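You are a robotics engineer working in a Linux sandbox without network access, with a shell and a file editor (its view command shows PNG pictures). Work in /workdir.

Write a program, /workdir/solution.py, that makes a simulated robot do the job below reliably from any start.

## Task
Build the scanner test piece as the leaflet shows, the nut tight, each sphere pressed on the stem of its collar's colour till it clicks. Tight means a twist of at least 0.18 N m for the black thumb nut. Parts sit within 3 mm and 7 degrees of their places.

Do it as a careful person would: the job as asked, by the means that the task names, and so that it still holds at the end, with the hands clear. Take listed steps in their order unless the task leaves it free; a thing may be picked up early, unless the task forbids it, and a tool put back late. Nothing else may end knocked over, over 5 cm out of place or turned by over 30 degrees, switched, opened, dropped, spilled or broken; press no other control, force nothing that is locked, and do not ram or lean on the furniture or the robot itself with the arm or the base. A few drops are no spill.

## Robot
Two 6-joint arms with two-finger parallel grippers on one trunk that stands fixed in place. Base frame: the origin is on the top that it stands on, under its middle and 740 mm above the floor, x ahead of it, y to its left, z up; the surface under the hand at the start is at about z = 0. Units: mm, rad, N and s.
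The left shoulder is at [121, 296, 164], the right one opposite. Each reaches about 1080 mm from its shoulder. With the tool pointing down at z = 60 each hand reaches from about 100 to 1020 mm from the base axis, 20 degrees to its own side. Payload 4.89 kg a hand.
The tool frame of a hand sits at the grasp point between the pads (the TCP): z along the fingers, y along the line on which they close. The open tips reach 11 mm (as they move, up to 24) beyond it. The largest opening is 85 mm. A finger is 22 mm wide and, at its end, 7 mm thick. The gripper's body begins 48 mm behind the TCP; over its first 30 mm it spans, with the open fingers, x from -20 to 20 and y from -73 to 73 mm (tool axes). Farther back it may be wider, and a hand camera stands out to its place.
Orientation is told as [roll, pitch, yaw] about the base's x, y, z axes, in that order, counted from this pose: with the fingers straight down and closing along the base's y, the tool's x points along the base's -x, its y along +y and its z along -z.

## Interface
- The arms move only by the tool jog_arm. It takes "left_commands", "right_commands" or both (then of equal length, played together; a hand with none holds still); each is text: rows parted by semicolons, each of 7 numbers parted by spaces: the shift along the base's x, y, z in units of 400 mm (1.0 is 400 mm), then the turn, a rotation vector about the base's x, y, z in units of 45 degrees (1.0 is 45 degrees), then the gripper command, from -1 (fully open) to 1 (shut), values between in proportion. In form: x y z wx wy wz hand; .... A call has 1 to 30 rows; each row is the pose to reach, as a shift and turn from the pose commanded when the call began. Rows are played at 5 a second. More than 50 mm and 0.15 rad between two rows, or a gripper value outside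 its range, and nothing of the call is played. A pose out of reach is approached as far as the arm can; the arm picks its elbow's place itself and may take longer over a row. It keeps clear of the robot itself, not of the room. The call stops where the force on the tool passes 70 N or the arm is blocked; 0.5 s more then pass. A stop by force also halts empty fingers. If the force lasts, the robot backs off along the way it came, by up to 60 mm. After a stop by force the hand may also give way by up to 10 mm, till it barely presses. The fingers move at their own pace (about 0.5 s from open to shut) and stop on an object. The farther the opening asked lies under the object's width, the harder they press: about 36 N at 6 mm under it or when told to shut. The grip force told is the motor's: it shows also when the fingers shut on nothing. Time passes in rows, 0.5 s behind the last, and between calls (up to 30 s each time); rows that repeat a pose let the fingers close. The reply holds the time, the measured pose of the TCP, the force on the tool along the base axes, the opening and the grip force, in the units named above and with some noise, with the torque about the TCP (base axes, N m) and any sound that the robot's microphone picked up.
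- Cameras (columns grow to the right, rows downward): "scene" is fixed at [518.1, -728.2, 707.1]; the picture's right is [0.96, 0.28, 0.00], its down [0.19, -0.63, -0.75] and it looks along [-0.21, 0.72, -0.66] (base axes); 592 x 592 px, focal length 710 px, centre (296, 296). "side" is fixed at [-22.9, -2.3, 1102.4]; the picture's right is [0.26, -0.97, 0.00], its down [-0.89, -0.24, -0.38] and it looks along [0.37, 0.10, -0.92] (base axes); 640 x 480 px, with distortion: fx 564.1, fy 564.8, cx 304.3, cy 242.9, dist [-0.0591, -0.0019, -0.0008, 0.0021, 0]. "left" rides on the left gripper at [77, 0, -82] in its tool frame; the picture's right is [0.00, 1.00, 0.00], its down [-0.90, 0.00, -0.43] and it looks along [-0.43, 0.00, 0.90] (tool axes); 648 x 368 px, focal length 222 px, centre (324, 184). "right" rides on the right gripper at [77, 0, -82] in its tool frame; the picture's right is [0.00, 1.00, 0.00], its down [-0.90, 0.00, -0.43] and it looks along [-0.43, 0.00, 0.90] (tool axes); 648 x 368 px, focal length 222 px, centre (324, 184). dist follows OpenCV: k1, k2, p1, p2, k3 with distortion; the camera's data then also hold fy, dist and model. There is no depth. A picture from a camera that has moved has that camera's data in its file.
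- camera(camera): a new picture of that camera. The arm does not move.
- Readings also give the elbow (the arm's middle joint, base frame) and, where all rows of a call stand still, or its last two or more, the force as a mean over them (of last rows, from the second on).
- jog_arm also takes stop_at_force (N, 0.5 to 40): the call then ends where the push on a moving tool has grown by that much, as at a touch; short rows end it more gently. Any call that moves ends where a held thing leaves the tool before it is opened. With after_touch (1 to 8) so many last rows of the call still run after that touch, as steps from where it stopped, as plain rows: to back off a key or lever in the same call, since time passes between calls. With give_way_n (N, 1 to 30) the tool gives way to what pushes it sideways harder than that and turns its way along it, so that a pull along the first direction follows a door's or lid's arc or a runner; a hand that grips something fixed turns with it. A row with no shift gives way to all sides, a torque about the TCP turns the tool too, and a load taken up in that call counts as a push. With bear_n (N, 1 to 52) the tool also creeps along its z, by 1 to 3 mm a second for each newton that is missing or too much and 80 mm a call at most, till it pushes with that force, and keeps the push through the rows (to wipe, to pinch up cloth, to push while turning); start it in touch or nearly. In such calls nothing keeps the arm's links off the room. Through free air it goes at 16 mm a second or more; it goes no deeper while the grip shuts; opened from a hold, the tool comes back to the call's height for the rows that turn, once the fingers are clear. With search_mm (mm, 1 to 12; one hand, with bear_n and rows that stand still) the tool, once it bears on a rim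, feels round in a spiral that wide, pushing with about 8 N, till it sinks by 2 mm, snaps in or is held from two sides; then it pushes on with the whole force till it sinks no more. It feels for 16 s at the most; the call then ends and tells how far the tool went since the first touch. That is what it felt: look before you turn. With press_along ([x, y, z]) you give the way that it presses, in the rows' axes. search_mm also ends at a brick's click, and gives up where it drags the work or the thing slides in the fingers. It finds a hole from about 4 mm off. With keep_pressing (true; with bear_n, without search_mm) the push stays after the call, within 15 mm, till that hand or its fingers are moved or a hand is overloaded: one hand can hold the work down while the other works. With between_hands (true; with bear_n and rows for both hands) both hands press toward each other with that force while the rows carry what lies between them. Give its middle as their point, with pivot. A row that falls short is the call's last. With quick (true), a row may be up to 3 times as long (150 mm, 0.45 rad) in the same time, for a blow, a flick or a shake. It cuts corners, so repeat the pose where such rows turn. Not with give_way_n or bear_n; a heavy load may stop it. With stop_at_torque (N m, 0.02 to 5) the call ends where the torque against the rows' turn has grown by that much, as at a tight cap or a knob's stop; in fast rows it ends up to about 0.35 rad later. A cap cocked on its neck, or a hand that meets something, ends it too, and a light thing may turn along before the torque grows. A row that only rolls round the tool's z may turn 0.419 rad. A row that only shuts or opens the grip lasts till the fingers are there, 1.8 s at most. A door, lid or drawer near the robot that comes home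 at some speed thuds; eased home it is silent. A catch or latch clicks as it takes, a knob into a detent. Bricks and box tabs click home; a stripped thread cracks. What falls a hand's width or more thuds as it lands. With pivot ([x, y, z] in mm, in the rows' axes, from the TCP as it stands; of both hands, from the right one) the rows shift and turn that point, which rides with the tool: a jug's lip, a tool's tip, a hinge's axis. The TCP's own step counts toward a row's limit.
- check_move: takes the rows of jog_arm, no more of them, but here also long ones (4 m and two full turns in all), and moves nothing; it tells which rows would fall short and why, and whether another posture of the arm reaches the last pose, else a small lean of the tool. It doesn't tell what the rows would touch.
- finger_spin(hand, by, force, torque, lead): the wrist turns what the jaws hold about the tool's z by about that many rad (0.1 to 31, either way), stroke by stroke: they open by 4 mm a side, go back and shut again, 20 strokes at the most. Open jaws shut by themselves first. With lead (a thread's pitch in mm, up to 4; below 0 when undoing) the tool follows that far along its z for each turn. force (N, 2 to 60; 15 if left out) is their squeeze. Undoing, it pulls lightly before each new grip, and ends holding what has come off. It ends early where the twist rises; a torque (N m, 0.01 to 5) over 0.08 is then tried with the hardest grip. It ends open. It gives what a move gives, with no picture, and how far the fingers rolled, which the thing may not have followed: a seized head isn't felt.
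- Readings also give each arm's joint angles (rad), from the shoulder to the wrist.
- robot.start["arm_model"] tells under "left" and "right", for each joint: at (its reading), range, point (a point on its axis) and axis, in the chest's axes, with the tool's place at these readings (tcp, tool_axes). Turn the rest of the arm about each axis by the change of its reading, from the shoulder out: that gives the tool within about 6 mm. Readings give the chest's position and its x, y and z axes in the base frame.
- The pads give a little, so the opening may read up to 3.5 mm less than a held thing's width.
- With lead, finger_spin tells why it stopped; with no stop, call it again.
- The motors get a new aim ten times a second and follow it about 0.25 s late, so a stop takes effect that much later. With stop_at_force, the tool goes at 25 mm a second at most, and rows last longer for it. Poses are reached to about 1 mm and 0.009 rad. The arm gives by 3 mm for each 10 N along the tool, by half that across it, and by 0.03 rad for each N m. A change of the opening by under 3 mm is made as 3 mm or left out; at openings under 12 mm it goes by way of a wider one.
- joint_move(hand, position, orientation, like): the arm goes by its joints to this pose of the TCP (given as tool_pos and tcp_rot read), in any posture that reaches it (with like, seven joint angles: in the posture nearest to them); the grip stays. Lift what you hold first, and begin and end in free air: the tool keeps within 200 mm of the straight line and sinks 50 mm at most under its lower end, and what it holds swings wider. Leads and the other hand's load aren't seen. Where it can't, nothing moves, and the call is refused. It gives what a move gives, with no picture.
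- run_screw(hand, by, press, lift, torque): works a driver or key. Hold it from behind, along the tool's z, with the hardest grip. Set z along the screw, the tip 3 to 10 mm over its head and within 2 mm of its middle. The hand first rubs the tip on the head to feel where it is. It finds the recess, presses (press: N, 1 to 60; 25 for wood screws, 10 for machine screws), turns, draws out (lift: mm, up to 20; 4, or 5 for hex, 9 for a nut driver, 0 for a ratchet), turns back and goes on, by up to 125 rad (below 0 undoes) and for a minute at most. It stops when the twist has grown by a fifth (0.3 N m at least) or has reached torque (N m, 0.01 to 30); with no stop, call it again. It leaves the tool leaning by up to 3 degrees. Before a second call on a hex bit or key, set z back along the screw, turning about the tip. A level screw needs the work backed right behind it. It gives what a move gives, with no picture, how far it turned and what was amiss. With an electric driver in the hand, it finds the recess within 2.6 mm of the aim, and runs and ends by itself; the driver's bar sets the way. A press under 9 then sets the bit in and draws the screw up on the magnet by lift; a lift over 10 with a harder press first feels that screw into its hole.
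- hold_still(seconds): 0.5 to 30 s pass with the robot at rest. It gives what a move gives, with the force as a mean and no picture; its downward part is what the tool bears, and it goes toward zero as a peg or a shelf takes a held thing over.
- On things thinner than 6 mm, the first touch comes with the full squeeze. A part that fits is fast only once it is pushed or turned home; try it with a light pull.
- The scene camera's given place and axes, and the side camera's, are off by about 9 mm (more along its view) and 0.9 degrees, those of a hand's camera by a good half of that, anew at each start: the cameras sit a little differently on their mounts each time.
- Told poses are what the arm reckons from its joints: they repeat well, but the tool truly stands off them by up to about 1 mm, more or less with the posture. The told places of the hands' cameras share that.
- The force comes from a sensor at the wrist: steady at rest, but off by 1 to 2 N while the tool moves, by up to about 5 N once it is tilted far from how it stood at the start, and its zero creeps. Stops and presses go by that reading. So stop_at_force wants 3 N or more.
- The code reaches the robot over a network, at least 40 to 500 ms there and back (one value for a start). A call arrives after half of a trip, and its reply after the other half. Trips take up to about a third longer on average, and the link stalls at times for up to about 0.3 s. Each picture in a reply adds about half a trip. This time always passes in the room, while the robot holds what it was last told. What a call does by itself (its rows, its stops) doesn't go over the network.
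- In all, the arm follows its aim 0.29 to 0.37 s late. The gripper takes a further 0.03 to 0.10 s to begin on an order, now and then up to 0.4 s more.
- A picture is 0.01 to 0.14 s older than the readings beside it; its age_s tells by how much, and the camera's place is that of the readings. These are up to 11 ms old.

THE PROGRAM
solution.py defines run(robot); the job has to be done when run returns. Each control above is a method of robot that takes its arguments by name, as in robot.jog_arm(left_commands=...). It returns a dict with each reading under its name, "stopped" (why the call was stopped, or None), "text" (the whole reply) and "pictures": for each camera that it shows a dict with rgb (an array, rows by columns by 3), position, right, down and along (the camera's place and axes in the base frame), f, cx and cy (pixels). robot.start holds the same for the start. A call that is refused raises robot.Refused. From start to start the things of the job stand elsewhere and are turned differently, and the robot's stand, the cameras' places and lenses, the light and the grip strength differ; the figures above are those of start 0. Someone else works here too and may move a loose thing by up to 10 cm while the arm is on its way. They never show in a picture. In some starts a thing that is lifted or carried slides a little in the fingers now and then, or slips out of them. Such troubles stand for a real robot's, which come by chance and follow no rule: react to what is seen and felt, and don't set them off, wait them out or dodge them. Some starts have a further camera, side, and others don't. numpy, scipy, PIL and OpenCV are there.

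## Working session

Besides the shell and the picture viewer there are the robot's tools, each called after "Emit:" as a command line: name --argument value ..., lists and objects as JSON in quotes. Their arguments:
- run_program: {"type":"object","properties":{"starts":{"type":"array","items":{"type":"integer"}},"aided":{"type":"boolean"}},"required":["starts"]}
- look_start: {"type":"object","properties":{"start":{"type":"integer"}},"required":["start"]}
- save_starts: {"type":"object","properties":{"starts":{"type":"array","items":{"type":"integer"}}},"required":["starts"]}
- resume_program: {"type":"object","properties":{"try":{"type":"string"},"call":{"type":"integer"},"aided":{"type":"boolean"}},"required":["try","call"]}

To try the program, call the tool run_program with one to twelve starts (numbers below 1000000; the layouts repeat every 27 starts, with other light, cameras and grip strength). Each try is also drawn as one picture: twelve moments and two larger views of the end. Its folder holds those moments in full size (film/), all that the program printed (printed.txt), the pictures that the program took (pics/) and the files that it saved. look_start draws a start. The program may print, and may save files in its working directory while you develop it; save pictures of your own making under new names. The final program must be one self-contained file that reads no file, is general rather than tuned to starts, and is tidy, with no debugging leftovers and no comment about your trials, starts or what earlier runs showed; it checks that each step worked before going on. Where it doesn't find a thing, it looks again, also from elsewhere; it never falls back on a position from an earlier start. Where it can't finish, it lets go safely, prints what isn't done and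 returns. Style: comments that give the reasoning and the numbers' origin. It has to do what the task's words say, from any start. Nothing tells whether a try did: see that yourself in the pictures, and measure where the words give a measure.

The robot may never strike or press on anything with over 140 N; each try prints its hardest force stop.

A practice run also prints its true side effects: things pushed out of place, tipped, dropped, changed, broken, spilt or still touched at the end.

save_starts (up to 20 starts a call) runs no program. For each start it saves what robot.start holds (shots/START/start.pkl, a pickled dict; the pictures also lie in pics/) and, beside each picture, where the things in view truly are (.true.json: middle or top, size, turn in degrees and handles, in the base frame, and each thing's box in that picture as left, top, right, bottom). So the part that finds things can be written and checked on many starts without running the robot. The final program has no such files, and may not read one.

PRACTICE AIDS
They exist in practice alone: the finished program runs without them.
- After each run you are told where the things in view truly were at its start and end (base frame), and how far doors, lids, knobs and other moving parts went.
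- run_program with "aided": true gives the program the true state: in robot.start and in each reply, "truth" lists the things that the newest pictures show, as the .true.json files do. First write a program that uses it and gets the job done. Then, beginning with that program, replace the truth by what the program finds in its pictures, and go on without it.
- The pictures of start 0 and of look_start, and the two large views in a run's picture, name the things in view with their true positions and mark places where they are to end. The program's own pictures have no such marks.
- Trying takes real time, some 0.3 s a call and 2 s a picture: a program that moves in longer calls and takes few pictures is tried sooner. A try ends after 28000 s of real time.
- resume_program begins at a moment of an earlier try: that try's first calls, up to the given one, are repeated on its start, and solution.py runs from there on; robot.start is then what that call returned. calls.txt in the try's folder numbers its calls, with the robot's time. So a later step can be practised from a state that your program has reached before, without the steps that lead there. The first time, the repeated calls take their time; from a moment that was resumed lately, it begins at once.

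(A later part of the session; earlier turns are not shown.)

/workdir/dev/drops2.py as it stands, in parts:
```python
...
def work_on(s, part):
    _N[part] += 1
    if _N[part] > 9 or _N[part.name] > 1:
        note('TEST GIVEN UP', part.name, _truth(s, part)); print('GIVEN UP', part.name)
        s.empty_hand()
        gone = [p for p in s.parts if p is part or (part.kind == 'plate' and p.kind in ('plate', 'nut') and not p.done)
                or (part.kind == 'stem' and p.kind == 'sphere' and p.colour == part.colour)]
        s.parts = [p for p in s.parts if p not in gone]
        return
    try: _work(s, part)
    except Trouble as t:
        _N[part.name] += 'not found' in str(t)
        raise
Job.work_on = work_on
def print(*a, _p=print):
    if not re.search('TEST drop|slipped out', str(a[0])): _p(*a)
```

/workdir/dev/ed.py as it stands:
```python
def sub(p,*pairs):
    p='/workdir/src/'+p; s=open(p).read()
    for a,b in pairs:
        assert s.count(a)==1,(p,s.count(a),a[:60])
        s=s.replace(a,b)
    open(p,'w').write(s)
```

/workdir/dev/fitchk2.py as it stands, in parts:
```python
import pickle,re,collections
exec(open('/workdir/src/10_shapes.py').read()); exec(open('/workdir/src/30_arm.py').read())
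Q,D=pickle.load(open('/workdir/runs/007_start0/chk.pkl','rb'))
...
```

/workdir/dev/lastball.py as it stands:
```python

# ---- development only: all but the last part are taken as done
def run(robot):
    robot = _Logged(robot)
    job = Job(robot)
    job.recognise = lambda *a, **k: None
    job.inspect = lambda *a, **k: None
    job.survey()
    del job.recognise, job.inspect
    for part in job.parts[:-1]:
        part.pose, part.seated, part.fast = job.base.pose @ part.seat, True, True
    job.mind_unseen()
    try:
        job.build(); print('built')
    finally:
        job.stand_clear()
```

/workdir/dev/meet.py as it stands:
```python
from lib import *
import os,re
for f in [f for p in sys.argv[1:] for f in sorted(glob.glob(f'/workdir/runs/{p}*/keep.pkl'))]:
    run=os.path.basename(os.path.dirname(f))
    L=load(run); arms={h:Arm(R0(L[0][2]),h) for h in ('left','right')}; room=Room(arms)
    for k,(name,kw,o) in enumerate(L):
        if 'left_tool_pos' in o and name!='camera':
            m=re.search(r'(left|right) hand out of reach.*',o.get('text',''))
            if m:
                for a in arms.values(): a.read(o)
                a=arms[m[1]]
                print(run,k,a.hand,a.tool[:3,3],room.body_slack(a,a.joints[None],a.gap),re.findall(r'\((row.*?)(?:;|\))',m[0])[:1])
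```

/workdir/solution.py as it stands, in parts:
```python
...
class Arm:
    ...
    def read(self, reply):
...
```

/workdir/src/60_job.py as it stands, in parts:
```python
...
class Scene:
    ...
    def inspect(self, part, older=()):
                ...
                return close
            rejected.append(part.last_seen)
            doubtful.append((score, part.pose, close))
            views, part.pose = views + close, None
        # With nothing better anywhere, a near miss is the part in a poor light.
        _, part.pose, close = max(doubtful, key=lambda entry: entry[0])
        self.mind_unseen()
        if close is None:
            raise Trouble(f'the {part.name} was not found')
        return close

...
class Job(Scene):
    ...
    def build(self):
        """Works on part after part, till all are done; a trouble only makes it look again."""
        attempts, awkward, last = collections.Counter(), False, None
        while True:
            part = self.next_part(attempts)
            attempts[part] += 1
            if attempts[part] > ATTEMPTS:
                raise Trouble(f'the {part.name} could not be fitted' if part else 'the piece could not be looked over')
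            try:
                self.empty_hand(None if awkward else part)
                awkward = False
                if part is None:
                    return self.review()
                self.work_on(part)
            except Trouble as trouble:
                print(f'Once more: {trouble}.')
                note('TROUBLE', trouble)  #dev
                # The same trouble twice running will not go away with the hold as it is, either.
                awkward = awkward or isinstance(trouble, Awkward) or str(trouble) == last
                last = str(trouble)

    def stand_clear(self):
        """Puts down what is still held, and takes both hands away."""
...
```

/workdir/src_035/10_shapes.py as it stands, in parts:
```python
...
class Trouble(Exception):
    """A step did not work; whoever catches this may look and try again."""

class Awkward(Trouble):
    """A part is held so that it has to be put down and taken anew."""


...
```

Emit:
run_program --starts '[150,152,153,156,157,158]' --aided true

```text
start 150: the program crashed; ended at 67 s after 39 calls; force stops 0; side effects: none; picture: runs/037_start150/film.png
truly, at the start (base frame, mm): test piece base middle [349.0, -80.0, 35.0], turned -94.0 degrees; red stem middle [462.0, 110.0, 35.0], turned -177.0 degrees; yellow stem middle [451.0, 290.0, 44.0], turned -97.0 degrees; green stem middle [430.0, 130.0, 53.0], turned -97.0 degrees; blue stem middle [444.0, 237.0, 62.0], turned -97.0 degrees; large step plate middle [468.0, -421.0, 13.0], turned -66.0 degrees; medium step plate middle [424.0, -278.0, 13.0], turned 51.0 degrees; small step plate middle [236.0, -327.0, 13.0], turned 49.0 degrees; gauge cone middle [361.0, -497.0, 27.0], turned -138.0 degrees; red collar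 sphere middle [396.0, 174.0, 20.0], turned 166.0 degrees; yellow collar sphere middle [428.0, 314.0, 22.0], turned 127.0 degrees; green collar sphere middle [366.0, 241.0, 25.0], turned 82.0 degrees; blue collar sphere middle [302.0, 206.0, 32.0], turned -63.0 degrees; black thumb nut middle [308.0, -263.0, 17.0], turned 53.0 degrees; test piece leaflet middle [626.0, -120.0, 133.0], turned -90.0 degrees; sphere parts board middle [356.0, 221.0, 12.0], turned -97.0 degrees
truly, at the end (base frame, mm): test piece base middle [349.0, -80.0, 35.0], turned -94.0 degrees; red stem middle [462.0, 110.0, 35.0], turned -177.0 degrees; yellow stem middle [451.0, 290.0, 44.0], turned -97.0 degrees; green stem middle [430.0, 130.0, 53.0], turned -97.0 degrees; blue stem middle [444.0, 237.0, 62.0], turned -97.0 degrees; large step plate middle [468.0, -421.0, 13.0], turned -66.0 degrees; medium step plate middle [424.0, -278.0, 13.0], turned 51.0 degrees; small step plate middle [236.0, -327.0, 13.0], turned 49.0 degrees; gauge cone middle [361.0, -497.0, 27.0], turned -138.0 degrees; red collar sphere middle [396.0, 174.0, 20.0], turned 166.0 degrees; yellow collar sphere middle [428.0, 314.0, 22.0], turned 127.0 degrees; green collar sphere middle [366.0, 241.0, 25.0], turned 82.0 degrees; blue collar sphere middle [302.0, 206.0, 32.0], turned -63.0 degrees; black thumb nut middle [308.0, -263.0, 17.0], turned 53.0 degrees; gauge parts board middle [364.0, -370.0, 4.0], turned -90.0 degrees; sphere parts board middle [356.0, 221.0, 12.0], turned -97.0 degrees
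Traceback (most recent call last):
  File "solution.py", line 2038, in run
    job.survey()
    ~~~~~~~~~~^^
  File "solution.py", line 1534, in survey
    views = self.tour(0)
  File "solution.py", line 1509, in tour
    self.base.pose = calibrate(self.base_views(arm, views, rough), rough)
                               ~~~~~~~~~~~~~~~^^^^^^^^^^^^^^^^^^^
  File "solution.py", line 1517, in base_views
    note('showing', arm.hand, len(showing))  #dev
    ~~~~^^^^^^^^^^^^^^^^^^^^^^^^^^^^^^^^^^^
  File "solution.py", line 2054, in note
    print(_DEV['n'], '%.0fs' % _DEV['t'], *[round(float(x), 2) if isinstance(x, (float, np.floating)) else x for x in a], file=_DEV['trace'], flush=True)
    ~~~~~^^^^^^^^^^^^^^^^^^^^^^^^^^^^^^^^^^^^^^^^^^^^^^^^^^^^^^^^^^^^^^^^^^^^^^^^^^^^^^^^^^^^^^^^^^^^^^^^^^^^^^^^^^^^^^^^^^^^^^^^^^^^^^^^^^^^^^^^^^^^^^^^
TypeError: print() got an unexpected keyword argument 'file'

start 152: the program crashed; ended at 61 s after 39 calls; force stops 0; side effects: none; picture: runs/037_start152/film.png
truly, at the start (base frame, mm): test piece base middle [329.0, -35.0, 35.0], turned 18.0 degrees; red stem middle [377.0, 346.0, 35.0], turned 32.0 degrees; yellow stem middle [449.0, 321.0, 44.0], turned -90.0 degrees; green stem middle [449.0, 159.0, 53.0], turned -90.0 degrees; blue stem middle [449.0, 267.0, 62.0], turned -90.0 degrees; large step plate middle [437.0, -360.0, 13.0], turned 82.0 degrees; medium step plate middle [373.0, -257.0, 13.0], turned -101.0 degrees; small step plate middle [240.0, -217.0, 10.0], turned -117.0 degrees; gauge cone middle [267.0, -366.0, 30.0], turned 30.0 degrees; red collar sphere middle [237.0, 286.0, 20.0], turned -90.0 degrees; yellow collar sphere middle [314.0, 269.0, 22.0], turned 131.0 degrees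; green collar sphere middle [257.0, 171.0, 24.0], turned 19.0 degrees; blue collar sphere middle [331.0, 135.0, 32.0], turned -178.0 degrees; black thumb nut middle [429.0, -445.0, 17.0], turned -109.0 degrees; test piece leaflet middle [627.0, -58.0, 133.0], turned -89.0 degrees; sphere parts board middle [364.0, 240.0, 12.0], turned -90.0 degrees
truly, at the end (base frame, mm): test piece base middle [329.0, -35.0, 35.0], turned 18.0 degrees; red stem middle [377.0, 346.0, 35.0], turned 32.0 degrees; yellow stem middle [449.0, 321.0, 44.0], turned -90.0 degrees; green stem middle [449.0, 159.0, 53.0], turned -90.0 degrees; blue stem middle [449.0, 267.0, 62.0], turned -90.0 degrees; large step plate middle [437.0, -360.0, 13.0], turned 82.0 degrees; medium step plate middle [373.0, -257.0, 13.0], turned -101.0 degrees; small step plate middle [240.0, -217.0, 10.0], turned -117.0 degrees; gauge cone middle [267.0, -366.0, 30.0], turned 30.0 degrees; red collar sphere middle [237.0, 286.0, 20.0], turned -90.0 degrees; yellow collar sphere middle [314.0, 269.0, 22.0], turned 131.0 degrees; green collar sphere middle [257.0, 171.0, 24.0], turned 19.0 degrees; blue collar sphere middle [331.0, 135.0, 32.0], turned -178.0 degrees; black thumb nut middle [429.0, -445.0, 17.0], turned -109.0 degrees; gauge parts board middle [362.0, -346.0, 4.0], turned -90.0 degrees; sphere parts board middle [364.0, 240.0, 12.0], turned -90.0 degrees
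Traceback (most recent call last):
  File "solution.py", line 2038, in run
    job.survey()
    ~~~~~~~~~~^^
  File "solution.py", line 1534, in survey
    views = self.tour(0)
  File "solution.py", line 1509, in tour
    self.base.pose = calibrate(self.base_views(arm, views, rough), rough)
                               ~~~~~~~~~~~~~~~^^^^^^^^^^^^^^^^^^^
  File "solution.py", line 1517, in base_views
    note('showing', arm.hand, len(showing))  #dev
    ~~~~^^^^^^^^^^^^^^^^^^^^^^^^^^^^^^^^^^^
  File "solution.py", line 2054, in note
    print(_DEV['n'], '%.0fs' % _DEV['t'], *[round(float(x), 2) if isinstance(x, (float, np.floating)) else x for x in a], file=_DEV['trace'], flush=True)
    ~~~~~^^^^^^^^^^^^^^^^^^^^^^^^^^^^^^^^^^^^^^^^^^^^^^^^^^^^^^^^^^^^^^^^^^^^^^^^^^^^^^^^^^^^^^^^^^^^^^^^^^^^^^^^^^^^^^^^^^^^^^^^^^^^^^^^^^^^^^^^^^^^^^^^
TypeError: print() got an unexpected keyword argument 'file'

start 153: the program crashed; ended at 61 s after 39 calls; force stops 0; side effects: none; picture: runs/037_start153/film.png
truly, at the start (base frame, mm): test piece base middle [295.0, 21.0, 35.0], turned -159.0 degrees; red stem middle [415.0, 257.0, 35.0], turned -175.0 degrees; yellow stem middle [383.0, 377.0, 44.0], turned -89.0 degrees; green stem middle [387.0, 215.0, 53.0], turned -89.0 degrees; blue stem middle [385.0, 323.0, 62.0], turned -89.0 degrees; large step plate middle [403.0, -344.0, 13.0], turned -78.0 degrees; medium step plate middle [292.0, -190.0, 13.0], turned -115.0 degrees; small step plate middle [204.0, -382.0, 13.0], turned 18.0 degrees; gauge cone middle [301.0, -351.0, 30.0], turned -40.0 degrees; red collar sphere middle [196.0, 251.0, 21.0], turned 169.0 degrees; yellow collar sphere middle [216.0, 388.0, 22.0], turned 71.0 degrees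; green collar sphere middle [270.0, 256.0, 24.0], turned 59.0 degrees; blue collar sphere middle [177.0, 314.0, 32.0], turned -147.0 degrees; black thumb nut middle [231.0, -327.0, 17.0], turned 15.0 degrees; test piece leaflet middle [577.0, 20.0, 133.0], turned -92.0 degrees; sphere parts board middle [300.0, 294.0, 12.0], turned -89.0 degrees
truly, at the end (base frame, mm): test piece base middle [295.0, 21.0, 35.0], turned -159.0 degrees; red stem middle [415.0, 257.0, 35.0], turned -175.0 degrees; yellow stem middle [383.0, 377.0, 44.0], turned -89.0 degrees; green stem middle [387.0, 215.0, 53.0], turned -89.0 degrees; blue stem middle [385.0, 323.0, 62.0], turned -89.0 degrees; large step plate middle [403.0, -344.0, 13.0], turned -78.0 degrees; medium step plate middle [292.0, -190.0, 13.0], turned -115.0 degrees; small step plate middle [204.0, -382.0, 13.0], turned 18.0 degrees; gauge cone middle [301.0, -351.0, 30.0], turned -40.0 degrees; red collar sphere middle [196.0, 251.0, 21.0], turned 169.0 degrees; yellow collar sphere middle [216.0, 388.0, 22.0], turned 71.0 degrees; green collar sphere middle [270.0, 256.0, 24.0], turned 59.0 degrees; blue collar sphere middle [177.0, 314.0, 32.0], turned -147.0 degrees; black thumb nut middle [231.0, -327.0, 17.0], turned 15.0 degrees; sphere parts board middle [300.0, 294.0, 12.0], turned -89.0 degrees; gauge parts board middle [319.0, -269.0, 4.0], turned -92.0 degrees
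Traceback (most recent call last):
  File "solution.py", line 2038, in run
    job.survey()
    ~~~~~~~~~~^^
  File "solution.py", line 1534, in survey
    views = self.tour(0)
  File "solution.py", line 1509, in tour
    self.base.pose = calibrate(self.base_views(arm, views, rough), rough)
                               ~~~~~~~~~~~~~~~^^^^^^^^^^^^^^^^^^^
  File "solution.py", line 1517, in base_views
    note('showing', arm.hand, len(showing))  #dev
    ~~~~^^^^^^^^^^^^^^^^^^^^^^^^^^^^^^^^^^^
  File "solution.py", line 2054, in note
    print(_DEV['n'], '%.0fs' % _DEV['t'], *[round(float(x), 2) if isinstance(x, (float, np.floating)) else x for x in a], file=_DEV['trace'], flush=True)
    ~~~~~^^^^^^^^^^^^^^^^^^^^^^^^^^^^^^^^^^^^^^^^^^^^^^^^^^^^^^^^^^^^^^^^^^^^^^^^^^^^^^^^^^^^^^^^^^^^^^^^^^^^^^^^^^^^^^^^^^^^^^^^^^^^^^^^^^^^^^^^^^^^^^^^
TypeError: print() got an unexpected keyword argument 'file'

start 156: the program crashed; ended at 62 s after 39 calls; force stops 0; side effects: none; picture: runs/037_start156/film.png
truly, at the start (base frame, mm): test piece base middle [289.0, -19.0, 35.0], turned -176.0 degrees; red stem middle [330.0, 343.0, 35.0], turned -85.0 degrees; yellow stem middle [404.0, 319.0, 44.0], turned -89.0 degrees; green stem middle [406.0, 157.0, 53.0], turned -89.0 degrees; blue stem middle [405.0, 265.0, 62.0], turned -89.0 degrees; large step plate middle [341.0, -250.0, 13.0], turned 47.0 degrees; medium step plate middle [297.0, -375.0, 13.0], turned 142.0 degrees; small step plate middle [426.0, -236.0, 13.0], turned 87.0 degrees; gauge cone middle [216.0, -409.0, 30.0], turned -60.0 degrees; red collar sphere middle [334.0, 423.0, 12.0], turned 35.0 degrees; yellow collar sphere middle [303.0, 238.0, 22.0], turned -120.0 degrees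; green collar sphere middle [496.0, 283.0, 16.0], turned -156.0 degrees; blue collar sphere middle [207.0, 144.0, 32.0], turned -59.0 degrees; black thumb nut middle [172.0, -304.0, 13.0], turned 56.0 degrees; test piece leaflet middle [580.0, -48.0, 133.0], turned -92.0 degrees; sphere parts board middle [320.0, 237.0, 12.0], turned -89.0 degrees
truly, at the end (base frame, mm): test piece base middle [289.0, -19.0, 35.0], turned -176.0 degrees; red stem middle [330.0, 343.0, 35.0], turned -85.0 degrees; yellow stem middle [404.0, 319.0, 44.0], turned -89.0 degrees; green stem middle [406.0, 157.0, 53.0], turned -89.0 degrees; blue stem middle [405.0, 265.0, 62.0], turned -89.0 degrees; large step plate middle [341.0, -250.0, 13.0], turned 47.0 degrees; medium step plate middle [297.0, -375.0, 13.0], turned 142.0 degrees; small step plate middle [426.0, -236.0, 13.0], turned 87.0 degrees; gauge cone middle [216.0, -409.0, 30.0], turned -60.0 degrees; red collar sphere middle [334.0, 423.0, 12.0], turned 35.0 degrees; yellow collar sphere middle [303.0, 238.0, 22.0], turned -120.0 degrees; green collar sphere middle [496.0, 283.0, 16.0], turned -156.0 degrees; blue collar sphere middle [207.0, 144.0, 32.0], turned -59.0 degrees; black thumb nut middle [172.0, -304.0, 13.0], turned 56.0 degrees; gauge parts board middle [309.0, -328.0, 4.0], turned -88.0 degrees; sphere parts board middle [320.0, 237.0, 12.0], turned -89.0 degrees
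Traceback (most recent call last):
  File "solution.py", line 2038, in run
    job.survey()
    ~~~~~~~~~~^^
  File "solution.py", line 1534, in survey
    views = self.tour(0)
  File "solution.py", line 1509, in tour
    self.base.pose = calibrate(self.base_views(arm, views, rough), rough)
                               ~~~~~~~~~~~~~~~^^^^^^^^^^^^^^^^^^^
  File "solution.py", line 1517, in base_views
    note('showing', arm.hand, len(showing))  #dev
    ~~~~^^^^^^^^^^^^^^^^^^^^^^^^^^^^^^^^^^^
  File "solution.py", line 2054, in note
    print(_DEV['n'], '%.0fs' % _DEV['t'], *[round(float(x), 2) if isinstance(x, (float, np.floating)) else x for x in a], file=_DEV['trace'], flush=True)
    ~~~~~^^^^^^^^^^^^^^^^^^^^^^^^^^^^^^^^^^^^^^^^^^^^^^^^^^^^^^^^^^^^^^^^^^^^^^^^^^^^^^^^^^^^^^^^^^^^^^^^^^^^^^^^^^^^^^^^^^^^^^^^^^^^^^^^^^^^^^^^^^^^^^^^
TypeError: print() got an unexpected keyword argument 'file'

start 157: the program crashed; ended at 64 s after 39 calls; force stops 0; side effects: none; picture: runs/037_start157/film.png
truly, at the start (base frame, mm): test piece base middle [243.0, 1.0, 35.0], turned -11.0 degrees; red stem middle [313.0, 419.0, 35.0], turned 37.0 degrees; yellow stem middle [378.0, 389.0, 44.0], turned -91.0 degrees; green stem middle [376.0, 227.0, 53.0], turned -91.0 degrees; blue stem middle [377.0, 335.0, 62.0], turned -91.0 degrees; large step plate middle [345.0, -178.0, 13.0], turned 147.0 degrees; medium step plate middle [208.0, -369.0, 13.0], turned 76.0 degrees; small step plate middle [409.0, -393.0, 10.0], turned -43.0 degrees; gauge cone middle [430.0, -327.0, 30.0], turned -109.0 degrees; red collar sphere middle [216.0, 398.0, 20.0], turned 83.0 degrees; yellow collar sphere middle [409.0, 502.0, 14.0], turned -100.0 degrees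; green collar sphere middle [260.0, 248.0, 24.0], turned -4.0 degrees; blue collar sphere middle [239.0, 309.0, 32.0], turned -81.0 degrees; black thumb nut middle [174.0, -289.0, 12.0], turned 168.0 degrees; test piece leaflet middle [569.0, 26.0, 133.0], turned -89.0 degrees; sphere parts board middle [292.0, 309.0, 12.0], turned -91.0 degrees
truly, at the end (base frame, mm): test piece base middle [243.0, 1.0, 35.0], turned -11.0 degrees; red stem middle [313.0, 419.0, 35.0], turned 37.0 degrees; yellow stem middle [378.0, 389.0, 44.0], turned -91.0 degrees; green stem middle [376.0, 227.0, 53.0], turned -91.0 degrees; blue stem middle [377.0, 335.0, 62.0], turned -91.0 degrees; large step plate middle [345.0, -178.0, 13.0], turned 147.0 degrees; medium step plate middle [208.0, -369.0, 13.0], turned 76.0 degrees; small step plate middle [409.0, -393.0, 10.0], turned -43.0 degrees; gauge cone middle [430.0, -327.0, 30.0], turned -109.0 degrees; red collar sphere middle [216.0, 398.0, 20.0], turned 83.0 degrees; yellow collar sphere middle [409.0, 502.0, 14.0], turned -100.0 degrees; green collar sphere middle [260.0, 248.0, 24.0], turned -4.0 degrees; blue collar sphere middle [239.0, 309.0, 32.0], turned -81.0 degrees; black thumb nut middle [174.0, -289.0, 12.0], turned 168.0 degrees; sphere parts board middle [292.0, 309.0, 12.0], turned -91.0 degrees; gauge parts board middle [313.0, -272.0, 4.0], turned -86.0 degrees
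Traceback (most recent call last):
  File "solution.py", line 2038, in run
    job.survey()
    ~~~~~~~~~~^^
  File "solution.py", line 1534, in survey
    views = self.tour(0)
  File "solution.py", line 1509, in tour
    self.base.pose = calibrate(self.base_views(arm, views, rough), rough)
                               ~~~~~~~~~~~~~~~^^^^^^^^^^^^^^^^^^^
  File "solution.py", line 1517, in base_views
    note('showing', arm.hand, len(showing))  #dev
    ~~~~^^^^^^^^^^^^^^^^^^^^^^^^^^^^^^^^^^^
  File "solution.py", line 2054, in note
    print(_DEV['n'], '%.0fs' % _DEV['t'], *[round(float(x), 2) if isinstance(x, (float, np.floating)) else x for x in a], file=_DEV['trace'], flush=True)
    ~~~~~^^^^^^^^^^^^^^^^^^^^^^^^^^^^^^^^^^^^^^^^^^^^^^^^^^^^^^^^^^^^^^^^^^^^^^^^^^^^^^^^^^^^^^^^^^^^^^^^^^^^^^^^^^^^^^^^^^^^^^^^^^^^^^^^^^^^^^^^^^^^^^^^
TypeError: print() got an unexpected keyword argument 'file'

start 158: the program crashed; ended at 70 s after 39 calls; force stops 0; side effects: none; picture: runs/037_start158/film.png
truly, at the start (base frame, mm): test piece base middle [302.0, -5.0, 35.0], turned 178.0 degrees; red stem middle [236.0, 213.0, 35.0], turned -143.0 degrees; yellow stem middle [449.0, 371.0, 44.0], turned -90.0 degrees; green stem middle [449.0, 209.0, 53.0], turned -90.0 degrees; blue stem middle [449.0, 317.0, 62.0], turned -90.0 degrees; large step plate middle [419.0, -375.0, 13.0], turned -106.0 degrees; medium step plate middle [303.0, -164.0, 13.0], turned -139.0 degrees; small step plate middle [498.0, -265.0, 12.0], turned -159.0 degrees; gauge cone middle [254.0, -376.0, 30.0], turned 31.0 degrees; red collar sphere middle [375.0, 200.0, 20.0], turned 166.0 degrees; yellow collar sphere middle [357.0, 482.0, 14.0], turned -88.0 degrees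; green collar sphere middle [253.0, 364.0, 24.0], turned -98.0 degrees; blue collar sphere middle [269.0, 268.0, 32.0], turned -53.0 degrees; black thumb nut middle [337.0, -312.0, 17.0], turned -101.0 degrees; test piece leaflet middle [608.0, 62.0, 133.0], turned -90.0 degrees; sphere parts board middle [364.0, 290.0, 12.0], turned -90.0 degrees
truly, at the end (base frame, mm): test piece base middle [302.0, -5.0, 35.0], turned 178.0 degrees; red stem middle [236.0, 213.0, 35.0], turned -143.0 degrees; yellow stem middle [449.0, 371.0, 44.0], turned -90.0 degrees; green stem middle [449.0, 209.0, 53.0], turned -90.0 degrees; blue stem middle [449.0, 317.0, 62.0], turned -90.0 degrees; large step plate middle [419.0, -375.0, 13.0], turned -106.0 degrees; medium step plate middle [303.0, -164.0, 13.0], turned -139.0 degrees; small step plate middle [498.0, -265.0, 12.0], turned -159.0 degrees; gauge cone middle [254.0, -376.0, 30.0], turned 31.0 degrees; red collar sphere middle [375.0, 200.0, 20.0], turned 166.0 degrees; yellow collar sphere middle [357.0, 482.0, 14.0], turned -88.0 degrees; green collar sphere middle [253.0, 364.0, 24.0], turned -98.0 degrees; blue collar sphere middle [269.0, 268.0, 32.0], turned -53.0 degrees; black thumb nut middle [337.0, -312.0, 17.0], turned -101.0 degrees; sphere parts board middle [364.0, 290.0, 12.0], turned -90.0 degrees; gauge parts board middle [364.0, -270.0, 4.0], turned -90.0 degrees
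Traceback (most recent call last):
  File "solution.py", line 2038, in run
    job.survey()
    ~~~~~~~~~~^^
  File "solution.py", line 1534, in survey
    views = self.tour(0)
  File "solution.py", line 1509, in tour
    self.base.pose = calibrate(self.base_views(arm, views, rough), rough)
                               ~~~~~~~~~~~~~~~^^^^^^^^^^^^^^^^^^^
  File "solution.py", line 1517, in base_views
    note('showing', arm.hand, len(showing))  #dev
    ~~~~^^^^^^^^^^^^^^^^^^^^^^^^^^^^^^^^^^^
  File "solution.py", line 2054, in note
    print(_DEV['n'], '%.0fs' % _DEV['t'], *[round(float(x), 2) if isinstance(x, (float, np.floating)) else x for x in a], file=_DEV['trace'], flush=True)
    ~~~~~^^^^^^^^^^^^^^^^^^^^^^^^^^^^^^^^^^^^^^^^^^^^^^^^^^^^^^^^^^^^^^^^^^^^^^^^^^^^^^^^^^^^^^^^^^^^^^^^^^^^^^^^^^^^^^^^^^^^^^^^^^^^^^^^^^^^^^^^^^^^^^^^
TypeError: print() got an unexpected keyword argument 'file'
```

```bash
cd /workdir && ls -l --time-style=+%H:%M runs/03[2-7]*/film.png | awk '{print $6,$7}' | tr '\n' ' '; df -h /workdir | tail -1; du -sh runs
```

```text
00:00 runs/032_start138/film.png 00:00 runs/032_start144/film.png 00:00 runs/032_start145/film.png 00:00 runs/032_start146/film.png 00:00 runs/033_start138/film.png 00:00 runs/034_start138/film.png 00:00 runs/035_start147/film.png 00:00 runs/035_start148/film.png 00:00 runs/035_start149/film.png 00:00 runs/035_start150/film.png 00:00 runs/035_start151/film.png 00:00 runs/035_start152/film.png 00:00 runs/035_start153/film.png 00:00 runs/035_start154/film.png 00:00 runs/035_start155/film.png 00:00 runs/035_start156/film.png 00:00 runs/035_start157/film.png 00:00 runs/035_start158/film.png 00:00 runs/036_start154/film.png 00:00 runs/037_start150/film.png 00:00 runs/037_start152/film.png 00:00 runs/037_start153/film.png 00:00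 runs/037_start156/film.png 00:00 runs/037_start157/film.png 00:00 runs/037_start158/film.png /dev/vda        252G   18G   65G  22% /
16G	runs
```

```bash
cd /workdir && for d in runs/03[2-7]*; do echo -n "$(basename $d) $(stat -c %z $d/film.png | cut -c12-16)  "; done; echo; stat -c '%n %z' src_035 dev/lastball.py dev/meet.py dev/drops2.py v/a.png | cut -c1-45; uptime; ps aux --sort=-%cpu | head -4 | cut -c1-160
```

```text
032_start138 15:21  032_start144 15:11  032_start145 15:10  032_start146 15:10  033_start138 15:41  034_start138 15:59  035_start147 16:19  035_start148 16:24  035_start149 16:18  035_start150 16:18  035_start151 16:18  035_start152 16:17  035_start153 16:16  035_start154 18:10  035_start155 16:18  035_start156 16:16  035_start157 16:18  035_start158 16:17  036_start154 18:27  037_start150 18:29  037_start152 18:29  037_start153 18:29  037_start156 18:30  037_start157 18:30  037_start158 18:29  
src_035 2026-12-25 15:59:41.840256711 +0000
dev/lastball.py 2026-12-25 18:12:36.740215687
dev/meet.py 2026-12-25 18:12:23.168781853 +00
dev/drops2.py 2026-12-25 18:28:05.220254848 +
v/a.png 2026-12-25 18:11:04.276211787 +0000
 18:30:42 up 14:31,  0 users,  load average: 0.30, 0.14, 0.15
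USER       PID %CPU %MEM    VSZ   RSS TTY      STAT START   TIME COMMAND
agent    10492  6.8  0.0   5996  3252 ?        S    18:30   0:00 bash /dev/fd/3
root         1  0.5  0.3  66776 14296 ?        S<Ll 03:59   4:33 /process_api --firecracker-init --addr 0.0.0.0:2024 --max-ws-buffer-size 32768 --block-local-co
```

```bash
cd /workdir/dev && python3 - <<'E'
from ed import sub
sub('10_shapes.py',
('''class Awkward(Trouble):''','''class Lost(Trouble):
    """A part was looked for all over the table, in vain."""


class Awkward(Trouble):'''))
sub('60_job.py',
("raise Trouble(f'the {part.name} was not found')","raise Lost(f'the {part.name} was not found')"),
('''                last = str(trouble)
''','''                last = str(trouble)
                attempts[part] += 4 * isinstance(trouble, Lost)   # such a search is worth five attempts
'''))
s=open('drops2.py').read()
s=s[:s.index('def print(')].replace('_N[part.name] > 1','_N[part.name] > 0')
open('drops2.py','w').write(s)
E
cd .. && python3 dev/build.py dev && cat dev/drops2.py >> solution.py && python3 -c "
import runpy; m=runpy.run_path('solution.py'); print(m['run'], m['Job'].hover)"; rm -rf runs/037* runs/00* runs/01*
```

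```text
2089 lines
<function run at 0x7f93a80456c0> <function hover at 0x7f93a8047b00>
```

Emit:
run_program --starts '[150,152,153,156,157,158]' --aided true

```text
start 150: the program ran to its end; ended at 1954 s after 830 calls; force stops 0; side effects: none; picture: runs/038_start150/film.png
truly, at the start (base frame, mm): test piece base middle [349.0, -80.0, 35.0], turned -94.0 degrees; red stem middle [462.0, 110.0, 35.0], turned -177.0 degrees; yellow stem middle [451.0, 290.0, 44.0], turned -97.0 degrees; green stem middle [430.0, 130.0, 53.0], turned -97.0 degrees; blue stem middle [444.0, 237.0, 62.0], turned -97.0 degrees; large step plate middle [468.0, -421.0, 13.0], turned -66.0 degrees; medium step plate middle [424.0, -278.0, 13.0], turned 51.0 degrees; small step plate middle [236.0, -327.0, 13.0], turned 49.0 degrees; gauge cone middle [361.0, -497.0, 27.0], turned -138.0 degrees; red collar sphere middle [396.0, 174.0, 20.0], turned 166.0 degrees; yellow collar sphere middle [428.0, 314.0, 22.0], turned 127.0 degrees; green collar sphere middle [366.0, 241.0, 25.0], turned 82.0 degrees; blue collar sphere middle [302.0, 206.0, 32.0], turned -63.0 degrees; black thumb nut middle [308.0, -263.0, 17.0], turned 53.0 degrees; test piece leaflet middle [626.0, -120.0, 133.0], turned -90.0 degrees; sphere parts board middle [356.0, 221.0, 12.0], turned -97.0 degrees
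truly, at the end (base frame, mm): test piece base middle [348.0, -80.0, 35.0], turned -94.0 degrees; red stem middle [286.0, -181.0, 50.0], turned 41.0 degrees; yellow stem middle [445.0, 262.0, 15.0], turned 54.0 degrees; green stem middle [458.0, -7.0, 20.0], turned -110.0 degrees; blue stem middle [410.0, 21.0, 77.0], turned -114.0 degrees; large step plate middle [350.0, -45.0, 28.0], turned -4.0 degrees; medium step plate middle [350.0, -45.0, 38.0], turned 86.0 degrees; small step plate middle [350.0, -45.0, 48.0], turned 176.0 degrees; gauge cone middle [345.0, -128.0, 45.0], turned 86.0 degrees; red collar sphere middle [286.0, -181.0, 86.0], turned -71.0 degrees; yellow collar sphere middle [428.0, 314.0, 22.0], turned 127.0 degrees; green collar sphere middle [366.0, 241.0, 25.0], turned 83.0 degrees; blue collar sphere middle [410.0, 21.0, 148.0], turned -38.0 degrees; black thumb nut middle [350.0, -45.0, 61.0], turned 85.0 degrees; gauge parts board middle [364.0, -370.0, 4.0], turned -90.0 degrees; sphere parts board middle [356.0, 221.0, 12.0], turned -97.0 degrees
Once more: TEST drop.
The large step plate slipped out of the fingers.
Once more: TEST drop.
The medium step plate slipped out of the fingers.
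Once more: TEST drop.
The small step plate slipped out of the fingers.
Once more: TEST drop.
The thumb nut slipped out of the fingers.
Once more: the thumb nut cannot be set in as it is held.
Once more: TEST drop.
The cone slipped out of the fingers.
Once more: TEST drop.
The red stem slipped out of the fingers.
Once more: TEST drop.
The yellow stem slipped out of the fingers.
Once more: the yellow stem had to be pushed into the open.
Once more: the yellow stem had to be pushed into the open.
Once more: TEST drop.
The green stem slipped out of the fingers.
Once more: the green stem was not found.
Once more: no hand can get at the blue stem.
Once more: no hand can get at the blue stem.
Once more: no hand can get at the blue stem.
Once more: no hand can get at the yellow stem.
Once more: no hand can get at the yellow stem.
Once more: no hand can get at the yellow stem.
Once more: no hand can get at the blue stem.
Once more: no hand can get at the blue stem.
Once more: no hand can get at the blue stem.
Once more: no hand can get at the yellow stem.
Once more: no hand can get at the yellow stem.
Once more: no hand can get at the yellow stem.
GIVEN UP green stem
Once more: TEST drop.
The blue stem slipped out of the fingers.
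GIVEN UP yellow stem
Once more: TEST drop.
The red sphere slipped out of the fingers.
Once more: TEST drop.
The blue sphere slipped out of the fingers.
The test piece is built.

start 152: the program ran to its end; ended at 1698 s after 764 calls; force stops 0; side effects: none; picture: runs/038_start152/film.png
truly, at the start (base frame, mm): test piece base middle [329.0, -35.0, 35.0], turned 18.0 degrees; red stem middle [377.0, 346.0, 35.0], turned 32.0 degrees; yellow stem middle [449.0, 321.0, 44.0], turned -90.0 degrees; green stem middle [449.0, 159.0, 53.0], turned -90.0 degrees; blue stem middle [449.0, 267.0, 62.0], turned -90.0 degrees; large step plate middle [437.0, -360.0, 13.0], turned 82.0 degrees; medium step plate middle [373.0, -257.0, 13.0], turned -101.0 degrees; small step plate middle [240.0, -217.0, 10.0], turned -117.0 degrees; gauge cone middle [267.0, -366.0, 30.0], turned 30.0 degrees; red collar sphere middle [237.0, 286.0, 20.0], turned -90.0 degrees; yellow collar sphere middle [314.0, 269.0, 22.0], turned 131.0 degrees; green collar sphere middle [257.0, 171.0, 24.0], turned 19.0 degrees; blue collar sphere middle [331.0, 135.0, 32.0], turned -178.0 degrees; black thumb nut middle [429.0, -445.0, 17.0], turned -109.0 degrees; test piece leaflet middle [627.0, -58.0, 133.0], turned -89.0 degrees; sphere parts board middle [364.0, 240.0, 12.0], turned -90.0 degrees
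truly, at the end (base frame, mm): test piece base middle [328.0, -36.0, 35.0], turned 18.0 degrees; red stem middle [445.0, -55.0, 50.0], turned -9.0 degrees; yellow stem middle [474.0, 337.0, 22.0], turned -54.0 degrees; green stem middle [411.0, 49.0, 68.0], turned -103.0 degrees; blue stem middle [211.0, -16.0, 77.0], turned -9.0 degrees; large step plate middle [295.0, -46.0, 28.0], turned 108.0 degrees; medium step plate middle [295.0, -46.0, 38.0], turned -72.0 degrees; small step plate middle [295.0, -46.0, 48.0], turned -72.0 degrees; gauge cone middle [374.0, -21.0, 45.0], turned 45.0 degrees; red collar sphere middle [445.0, -55.0, 86.0], turned -121.0 degrees; yellow collar sphere middle [316.0, 270.0, 22.0], turned 100.0 degrees; green collar sphere middle [411.0, 49.0, 127.0], turned 3.0 degrees; blue collar sphere middle [211.0, -16.0, 148.0], turned 175.0 degrees; black thumb nut middle [295.0, -46.0, 61.0], turned -57.0 degrees; gauge parts board middle [362.0, -346.0, 4.0], turned -90.0 degrees; sphere parts board middle [364.0, 240.0, 12.0], turned -90.0 degrees
Once more: TEST drop.
The large step plate slipped out of the fingers.
Once more: TEST drop.
The medium step plate slipped out of the fingers.
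Once more: TEST drop.
The small step plate slipped out of the fingers.
Once more: TEST drop.
The thumb nut slipped out of the fingers.
Once more: TEST drop.
The cone slipped out of the fingers.
Once more: TEST drop.
The red stem slipped out of the fingers.
Once more: TEST drop.
The yellow stem slipped out of the fingers.
Once more: the yellow stem was not found.
Once more: no hand can get at the green stem.
Once more: no hand can get at the green stem.
Once more: no hand can get at the green stem.
Once more: TEST drop.
The blue stem slipped out of the fingers.
Once more: no hand can get at the blue stem.
Once more: no hand can get at the blue stem.
Once more: no hand can get at the green stem.
Once more: no hand can get at the green stem.
Once more: no hand can get at the green stem.
Once more: no hand can get at the blue stem.
Once more: no hand can get at the blue stem.
Once more: no hand can get at the blue stem.
GIVEN UP yellow stem
Once more: TEST drop.
The green stem slipped out of the fingers.
Once more: the blue stem had to be pushed into the open.
Once more: TEST drop.
The red sphere slipped out of the fingers.
Once more: the red sphere cannot be set in as it is held.
Once more: TEST drop.
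The green sphere slipped out of the fingers.
Once more: TEST drop.
The blue sphere slipped out of the fingers.
The test piece is built.

start 153: the program ran to its end; ended at 1870 s after 764 calls; force stops 0; side effects: none; picture: runs/038_start153/film.png
truly, at the start (base frame, mm): test piece base middle [295.0, 21.0, 35.0], turned -159.0 degrees; red stem middle [415.0, 257.0, 35.0], turned -175.0 degrees; yellow stem middle [383.0, 377.0, 44.0], turned -89.0 degrees; green stem middle [387.0, 215.0, 53.0], turned -89.0 degrees; blue stem middle [385.0, 323.0, 62.0], turned -89.0 degrees; large step plate middle [403.0, -344.0, 13.0], turned -78.0 degrees; medium step plate middle [292.0, -190.0, 13.0], turned -115.0 degrees; small step plate middle [204.0, -382.0, 13.0], turned 18.0 degrees; gauge cone middle [301.0, -351.0, 30.0], turned -40.0 degrees; red collar sphere middle [196.0, 251.0, 21.0], turned 169.0 degrees; yellow collar sphere middle [216.0, 388.0, 22.0], turned 71.0 degrees; green collar sphere middle [270.0, 256.0, 24.0], turned 59.0 degrees; blue collar sphere middle [177.0, 314.0, 32.0], turned -147.0 degrees; black thumb nut middle [231.0, -327.0, 17.0], turned 15.0 degrees; test piece leaflet middle [577.0, 20.0, 133.0], turned -92.0 degrees; sphere parts board middle [300.0, 294.0, 12.0], turned -89.0 degrees
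truly, at the end (base frame, mm): test piece base middle [295.0, 21.0, 35.0], turned -159.0 degrees; red stem middle [177.0, 34.0, 50.0], turned 111.0 degrees; yellow stem middle [373.0, 110.0, 59.0], turned -70.0 degrees; green stem middle [217.0, -69.0, 68.0], turned 84.0 degrees; blue stem middle [413.0, 7.0, 77.0], turned 146.0 degrees; large step plate middle [327.0, 34.0, 28.0], turned -69.0 degrees; medium step plate middle [328.0, 33.0, 38.0], turned -69.0 degrees; small step plate middle [328.0, 33.0, 48.0], turned -69.0 degrees; gauge cone middle [250.0, 3.0, 45.0], turned 36.0 degrees; red collar sphere middle [177.0, 34.0, 86.0], turned 25.0 degrees; yellow collar sphere middle [373.0, 110.0, 107.0], turned -64.0 degrees; green collar sphere middle [217.0, -69.0, 127.0], turned 92.0 degrees; blue collar sphere middle [413.0, 7.0, 148.0], turned 121.0 degrees; black thumb nut middle [327.0, 33.0, 61.0], turned 91.0 degrees; sphere parts board middle [300.0, 294.0, 12.0], turned -89.0 degrees; gauge parts board middle [319.0, -269.0, 4.0], turned -92.0 degrees
Once more: TEST drop.
The large step plate slipped out of the fingers.
Once more: TEST drop.
The medium step plate slipped out of the fingers.
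Once more: TEST drop.
The small step plate slipped out of the fingers.
Once more: TEST drop.
The thumb nut slipped out of the fingers.
Once more: the thumb nut cannot be set in as it is held.
Once more: TEST drop.
The cone slipped out of the fingers.
Once more: TEST drop.
The red stem slipped out of the fingers.
Once more: TEST drop.
The yellow stem slipped out of the fingers.
Once more: the green stem is no longer where it was.
Once more: TEST drop.
The green stem slipped out of the fingers.
Once more: TEST drop.
The blue stem slipped out of the fingers.
Once more: TEST drop.
The red sphere slipped out of the fingers.
Once more: the red sphere is not on its seat.
Once more: no hand can get at the red sphere.
Once more: TEST drop.
The yellow sphere slipped out of the fingers.
Once more: TEST drop.
The green sphere slipped out of the fingers.
Once more: TEST drop.
The blue sphere slipped out of the fingers.
Once more: no hand can get at the red sphere.
Once more: no hand can get at the red sphere.
Once more: no hand can get at the red sphere.
The test piece is built.

start 156: the program ran to its end; ended at 1608 s after 731 calls; force stops 0; side effects: none; picture: runs/038_start156/film.png
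truly, at the start (base frame, mm): test piece base middle [289.0, -19.0, 35.0], turned -176.0 degrees; red stem middle [330.0, 343.0, 35.0], turned -85.0 degrees; yellow stem middle [404.0, 319.0, 44.0], turned -89.0 degrees; green stem middle [406.0, 157.0, 53.0], turned -89.0 degrees; blue stem middle [405.0, 265.0, 62.0], turned -89.0 degrees; large step plate middle [341.0, -250.0, 13.0], turned 47.0 degrees; medium step plate middle [297.0, -375.0, 13.0], turned 142.0 degrees; small step plate middle [426.0, -236.0, 13.0], turned 87.0 degrees; gauge cone middle [216.0, -409.0, 30.0], turned -60.0 degrees; red collar sphere middle [334.0, 423.0, 12.0], turned 35.0 degrees; yellow collar sphere middle [303.0, 238.0, 22.0], turned -120.0 degrees; green collar sphere middle [496.0, 283.0, 16.0], turned -156.0 degrees; blue collar sphere middle [207.0, 144.0, 32.0], turned -59.0 degrees; black thumb nut middle [172.0, -304.0, 13.0], turned 56.0 degrees; test piece leaflet middle [580.0, -48.0, 133.0], turned -92.0 degrees; sphere parts board middle [320.0, 237.0, 12.0], turned -89.0 degrees
truly, at the end (base frame, mm): test piece base middle [288.0, -19.0, 35.0], turned -176.0 degrees; red stem middle [180.0, 29.0, 50.0], turned -159.0 degrees; yellow stem middle [390.0, 42.0, 59.0], turned 109.0 degrees; green stem middle [187.0, -81.0, 68.0], turned -130.0 degrees; blue stem middle [397.0, -67.0, 77.0], turned -123.0 degrees; large step plate middle [323.0, -17.0, 28.0], turned 94.0 degrees; medium step plate middle [323.0, -17.0, 38.0], turned -176.0 degrees; small step plate middle [324.0, -17.0, 48.0], turned 94.0 degrees; gauge cone middle [241.0, -22.0, 45.0], turned 40.0 degrees; red collar sphere middle [180.0, 29.0, 86.0], turned -110.0 degrees; yellow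 collar sphere middle [390.0, 42.0, 107.0], turned -177.0 degrees; green collar sphere middle [187.0, -81.0, 127.0], turned 139.0 degrees; blue collar sphere middle [397.0, -67.0, 148.0], turned -87.0 degrees; black thumb nut middle [323.0, -17.0, 61.0], turned 26.0 degrees; gauge parts board middle [309.0, -328.0, 4.0], turned -89.0 degrees; sphere parts board middle [320.0, 236.0, 12.0], turned -89.0 degrees
Once more: TEST drop.
The large step plate slipped out of the fingers.
Once more: TEST drop.
The medium step plate slipped out of the fingers.
Once more: TEST drop.
The small step plate slipped out of the fingers.
Once more: TEST drop.
The thumb nut slipped out of the fingers.
Once more: the thumb nut cannot be set in as it is held.
Once more: TEST drop.
The cone slipped out of the fingers.
Once more: the cone did not go on.
Once more: TEST drop.
The red stem slipped out of the fingers.
Once more: TEST drop.
The yellow stem slipped out of the fingers.
Once more: the yellow stem cannot be set in as it is held.
Once more: TEST drop.
The green stem slipped out of the fingers.
Once more: TEST drop.
The blue stem slipped out of the fingers.
Once more: TEST drop.
The red sphere slipped out of the fingers.
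Once more: TEST drop.
The yellow sphere slipped out of the fingers.
Once more: TEST drop.
The green sphere slipped out of the fingers.
Once more: TEST drop.
The blue sphere slipped out of the fingers.
The test piece is built.

start 157: the program ran to its end; ended at 1361 s after 617 calls; force stops 0; side effects: none; picture: runs/038_start157/film.png
truly, at the start (base frame, mm): test piece base middle [243.0, 1.0, 35.0], turned -11.0 degrees; red stem middle [313.0, 419.0, 35.0], turned 37.0 degrees; yellow stem middle [378.0, 389.0, 44.0], turned -91.0 degrees; green stem middle [376.0, 227.0, 53.0], turned -91.0 degrees; blue stem middle [377.0, 335.0, 62.0], turned -91.0 degrees; large step plate middle [345.0, -178.0, 13.0], turned 147.0 degrees; medium step plate middle [208.0, -369.0, 13.0], turned 76.0 degrees; small step plate middle [409.0, -393.0, 10.0], turned -43.0 degrees; gauge cone middle [430.0, -327.0, 30.0], turned -109.0 degrees; red collar sphere middle [216.0, 398.0, 20.0], turned 83.0 degrees; yellow collar sphere middle [409.0, 502.0, 14.0], turned -100.0 degrees; green collar sphere middle [260.0, 248.0, 24.0], turned -4.0 degrees; blue collar sphere middle [239.0, 309.0, 32.0], turned -81.0 degrees; black thumb nut middle [174.0, -289.0, 12.0], turned 168.0 degrees; test piece leaflet middle [569.0, 26.0, 133.0], turned -89.0 degrees; sphere parts board middle [292.0, 309.0, 12.0], turned -91.0 degrees
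truly, at the end (base frame, mm): test piece base middle [243.0, 2.0, 35.0], turned -11.0 degrees; red stem middle [335.0, -73.0, 50.0], turned -27.0 degrees; yellow stem middle [129.0, -32.0, 59.0], turned 176.0 degrees; green stem middle [356.0, 35.0, 68.0], turned -119.0 degrees; blue stem middle [151.0, 76.0, 77.0], turned -143.0 degrees; large step plate middle [208.0, 8.0, 28.0], turned 169.0 degrees; medium step plate middle [208.0, 9.0, 38.0], turned 169.0 degrees; small step plate middle [209.0, 8.0, 48.0], turned 79.0 degrees; gauge cone middle [290.0, -8.0, 45.0], turned -48.0 degrees; red collar sphere middle [335.0, -73.0, 86.0], turned 126.0 degrees; yellow collar sphere middle [129.0, -32.0, 107.0], turned -176.0 degrees; green collar sphere middle [356.0, 35.0, 127.0], turned -110.0 degrees; blue collar sphere middle [151.0, 76.0, 148.0], turned -100.0 degrees; black thumb nut middle [208.0, 8.0, 61.0], turned -81.0 degrees; sphere parts board middle [292.0, 309.0, 12.0], turned -91.0 degrees; gauge parts board middle [313.0, -272.0, 4.0], turned -86.0 degrees
truly, parts that move: brown sample box inner wall turns from 90 (shut) to 0 (open) degrees: 0 at the start, 0 to 0 on the way, 0 at the end; brown sample box wall top turns from 90 (shut) to 0 (open) degrees: -0 at the start, -0 to -0 on the way, -0 at the end
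Once more: TEST drop.
The large step plate slipped out of the fingers.
Once more: TEST drop.
The medium step plate slipped out of the fingers.
Once more: TEST drop.
The small step plate slipped out of the fingers.
Once more: TEST drop.
The thumb nut slipped out of the fingers.
Once more: the thumb nut cannot be set in as it is held.
Once more: TEST drop.
The cone slipped out of the fingers.
Once more: TEST drop.
The red stem slipped out of the fingers.
Once more: TEST drop.
The yellow stem slipped out of the fingers.
Once more: TEST drop.
The green stem slipped out of the fingers.
Once more: TEST drop.
The blue stem slipped out of the fingers.
Once more: TEST drop.
The red sphere slipped out of the fingers.
Once more: TEST drop.
The yellow sphere slipped out of the fingers.
Once more: TEST drop.
The green sphere slipped out of the fingers.
Once more: TEST drop.
The blue sphere slipped out of the fingers.
The test piece is built.

start 158: the program ran to its end; ended at 3013 s after 939 calls; force stops 0; side effects: none; picture: runs/038_start158/film.png
truly, at the start (base frame, mm): test piece base middle [302.0, -5.0, 35.0], turned 178.0 degrees; red stem middle [236.0, 213.0, 35.0], turned -143.0 degrees; yellow stem middle [449.0, 371.0, 44.0], turned -90.0 degrees; green stem middle [449.0, 209.0, 53.0], turned -90.0 degrees; blue stem middle [449.0, 317.0, 62.0], turned -90.0 degrees; large step plate middle [419.0, -375.0, 13.0], turned -106.0 degrees; medium step plate middle [303.0, -164.0, 13.0], turned -139.0 degrees; small step plate middle [498.0, -265.0, 12.0], turned -159.0 degrees; gauge cone middle [254.0, -376.0, 30.0], turned 31.0 degrees; red collar sphere middle [375.0, 200.0, 20.0], turned 166.0 degrees; yellow collar sphere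 middle [357.0, 482.0, 14.0], turned -88.0 degrees; green collar sphere middle [253.0, 364.0, 24.0], turned -98.0 degrees; blue collar sphere middle [269.0, 268.0, 32.0], turned -53.0 degrees; black thumb nut middle [337.0, -312.0, 17.0], turned -101.0 degrees; test piece leaflet middle [608.0, 62.0, 133.0], turned -90.0 degrees; sphere parts board middle [364.0, 290.0, 12.0], turned -90.0 degrees
truly, at the end (base frame, mm): test piece base middle [301.0, -6.0, 35.0], turned 178.0 degrees; yellow stem middle [408.0, 45.0, 59.0], turned 58.0 degrees; green stem middle [195.0, -56.0, 68.0], turned -122.0 degrees; blue stem middle [405.0, -65.0, 77.0], turned -132.0 degrees; large step plate middle [336.0, -7.0, 28.0], turned -2.0 degrees; medium step plate middle [336.0, -7.0, 38.0], turned -92.0 degrees; small step plate middle [337.0, -7.0, 48.0], turned -92.0 degrees; gauge cone middle [253.0, -3.0, 45.0], turned 89.0 degrees; red collar sphere middle [199.0, 53.0, 86.0], turned 170.0 degrees; yellow collar sphere middle [409.0, -10.0, 37.0], turned 54.0 degrees; green collar sphere middle [195.0, -56.0, 127.0], turned -13.0 degrees; blue collar sphere middle [405.0, -64.0, 148.0], turned -62.0 degrees; black thumb nut middle [336.0, -7.0, 61.0], turned -91.0 degrees; sphere parts board middle [364.0, 290.0, 12.0], turned -90.0 degrees; gauge parts board middle [364.0, -270.0, 4.0], turned -90.0 degrees
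Once more: TEST drop.
The large step plate slipped out of the fingers.
Once more: TEST drop.
The medium step plate slipped out of the fingers.
Once more: TEST drop.
The small step plate slipped out of the fingers.
Once more: TEST drop.
The thumb nut slipped out of the fingers.
Once more: TEST drop.
The cone slipped out of the fingers.
Once more: TEST drop.
The red stem slipped out of the fingers.
Once more: no hand can get at the red stem.
Once more: TEST drop.
The yellow stem slipped out of the fingers.
Once more: TEST drop.
The green stem slipped out of the fingers.
Once more: the green stem had to be pushed into the open.
Once more: TEST drop.
The blue stem slipped out of the fingers.
Once more: TEST drop.
The red sphere slipped out of the fingers.
Once more: TEST drop.
The yellow sphere slipped out of the fingers.
Once more: the yellow sphere was not found.
Once more: no hand can get at the green sphere.
Once more: no hand can get at the green sphere.
Once more: no hand can get at the green sphere.
Once more: no hand can get at the blue sphere.
Once more: no hand can get at the blue sphere.
Once more: no hand can get at the blue sphere.
Once more: no hand can get at the green sphere.
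Once more: no hand can get at the green sphere.
Once more: no hand can get at the green sphere.
Once more: no hand can get at the blue sphere.
Once more: no hand can get at the blue sphere.
Once more: no hand can get at the blue sphere.
GIVEN UP yellow sphere
Once more: TEST drop.
The green sphere slipped out of the fingers.
Once more: TEST drop.
The blue sphere slipped out of the fingers.
The test piece is built.
```

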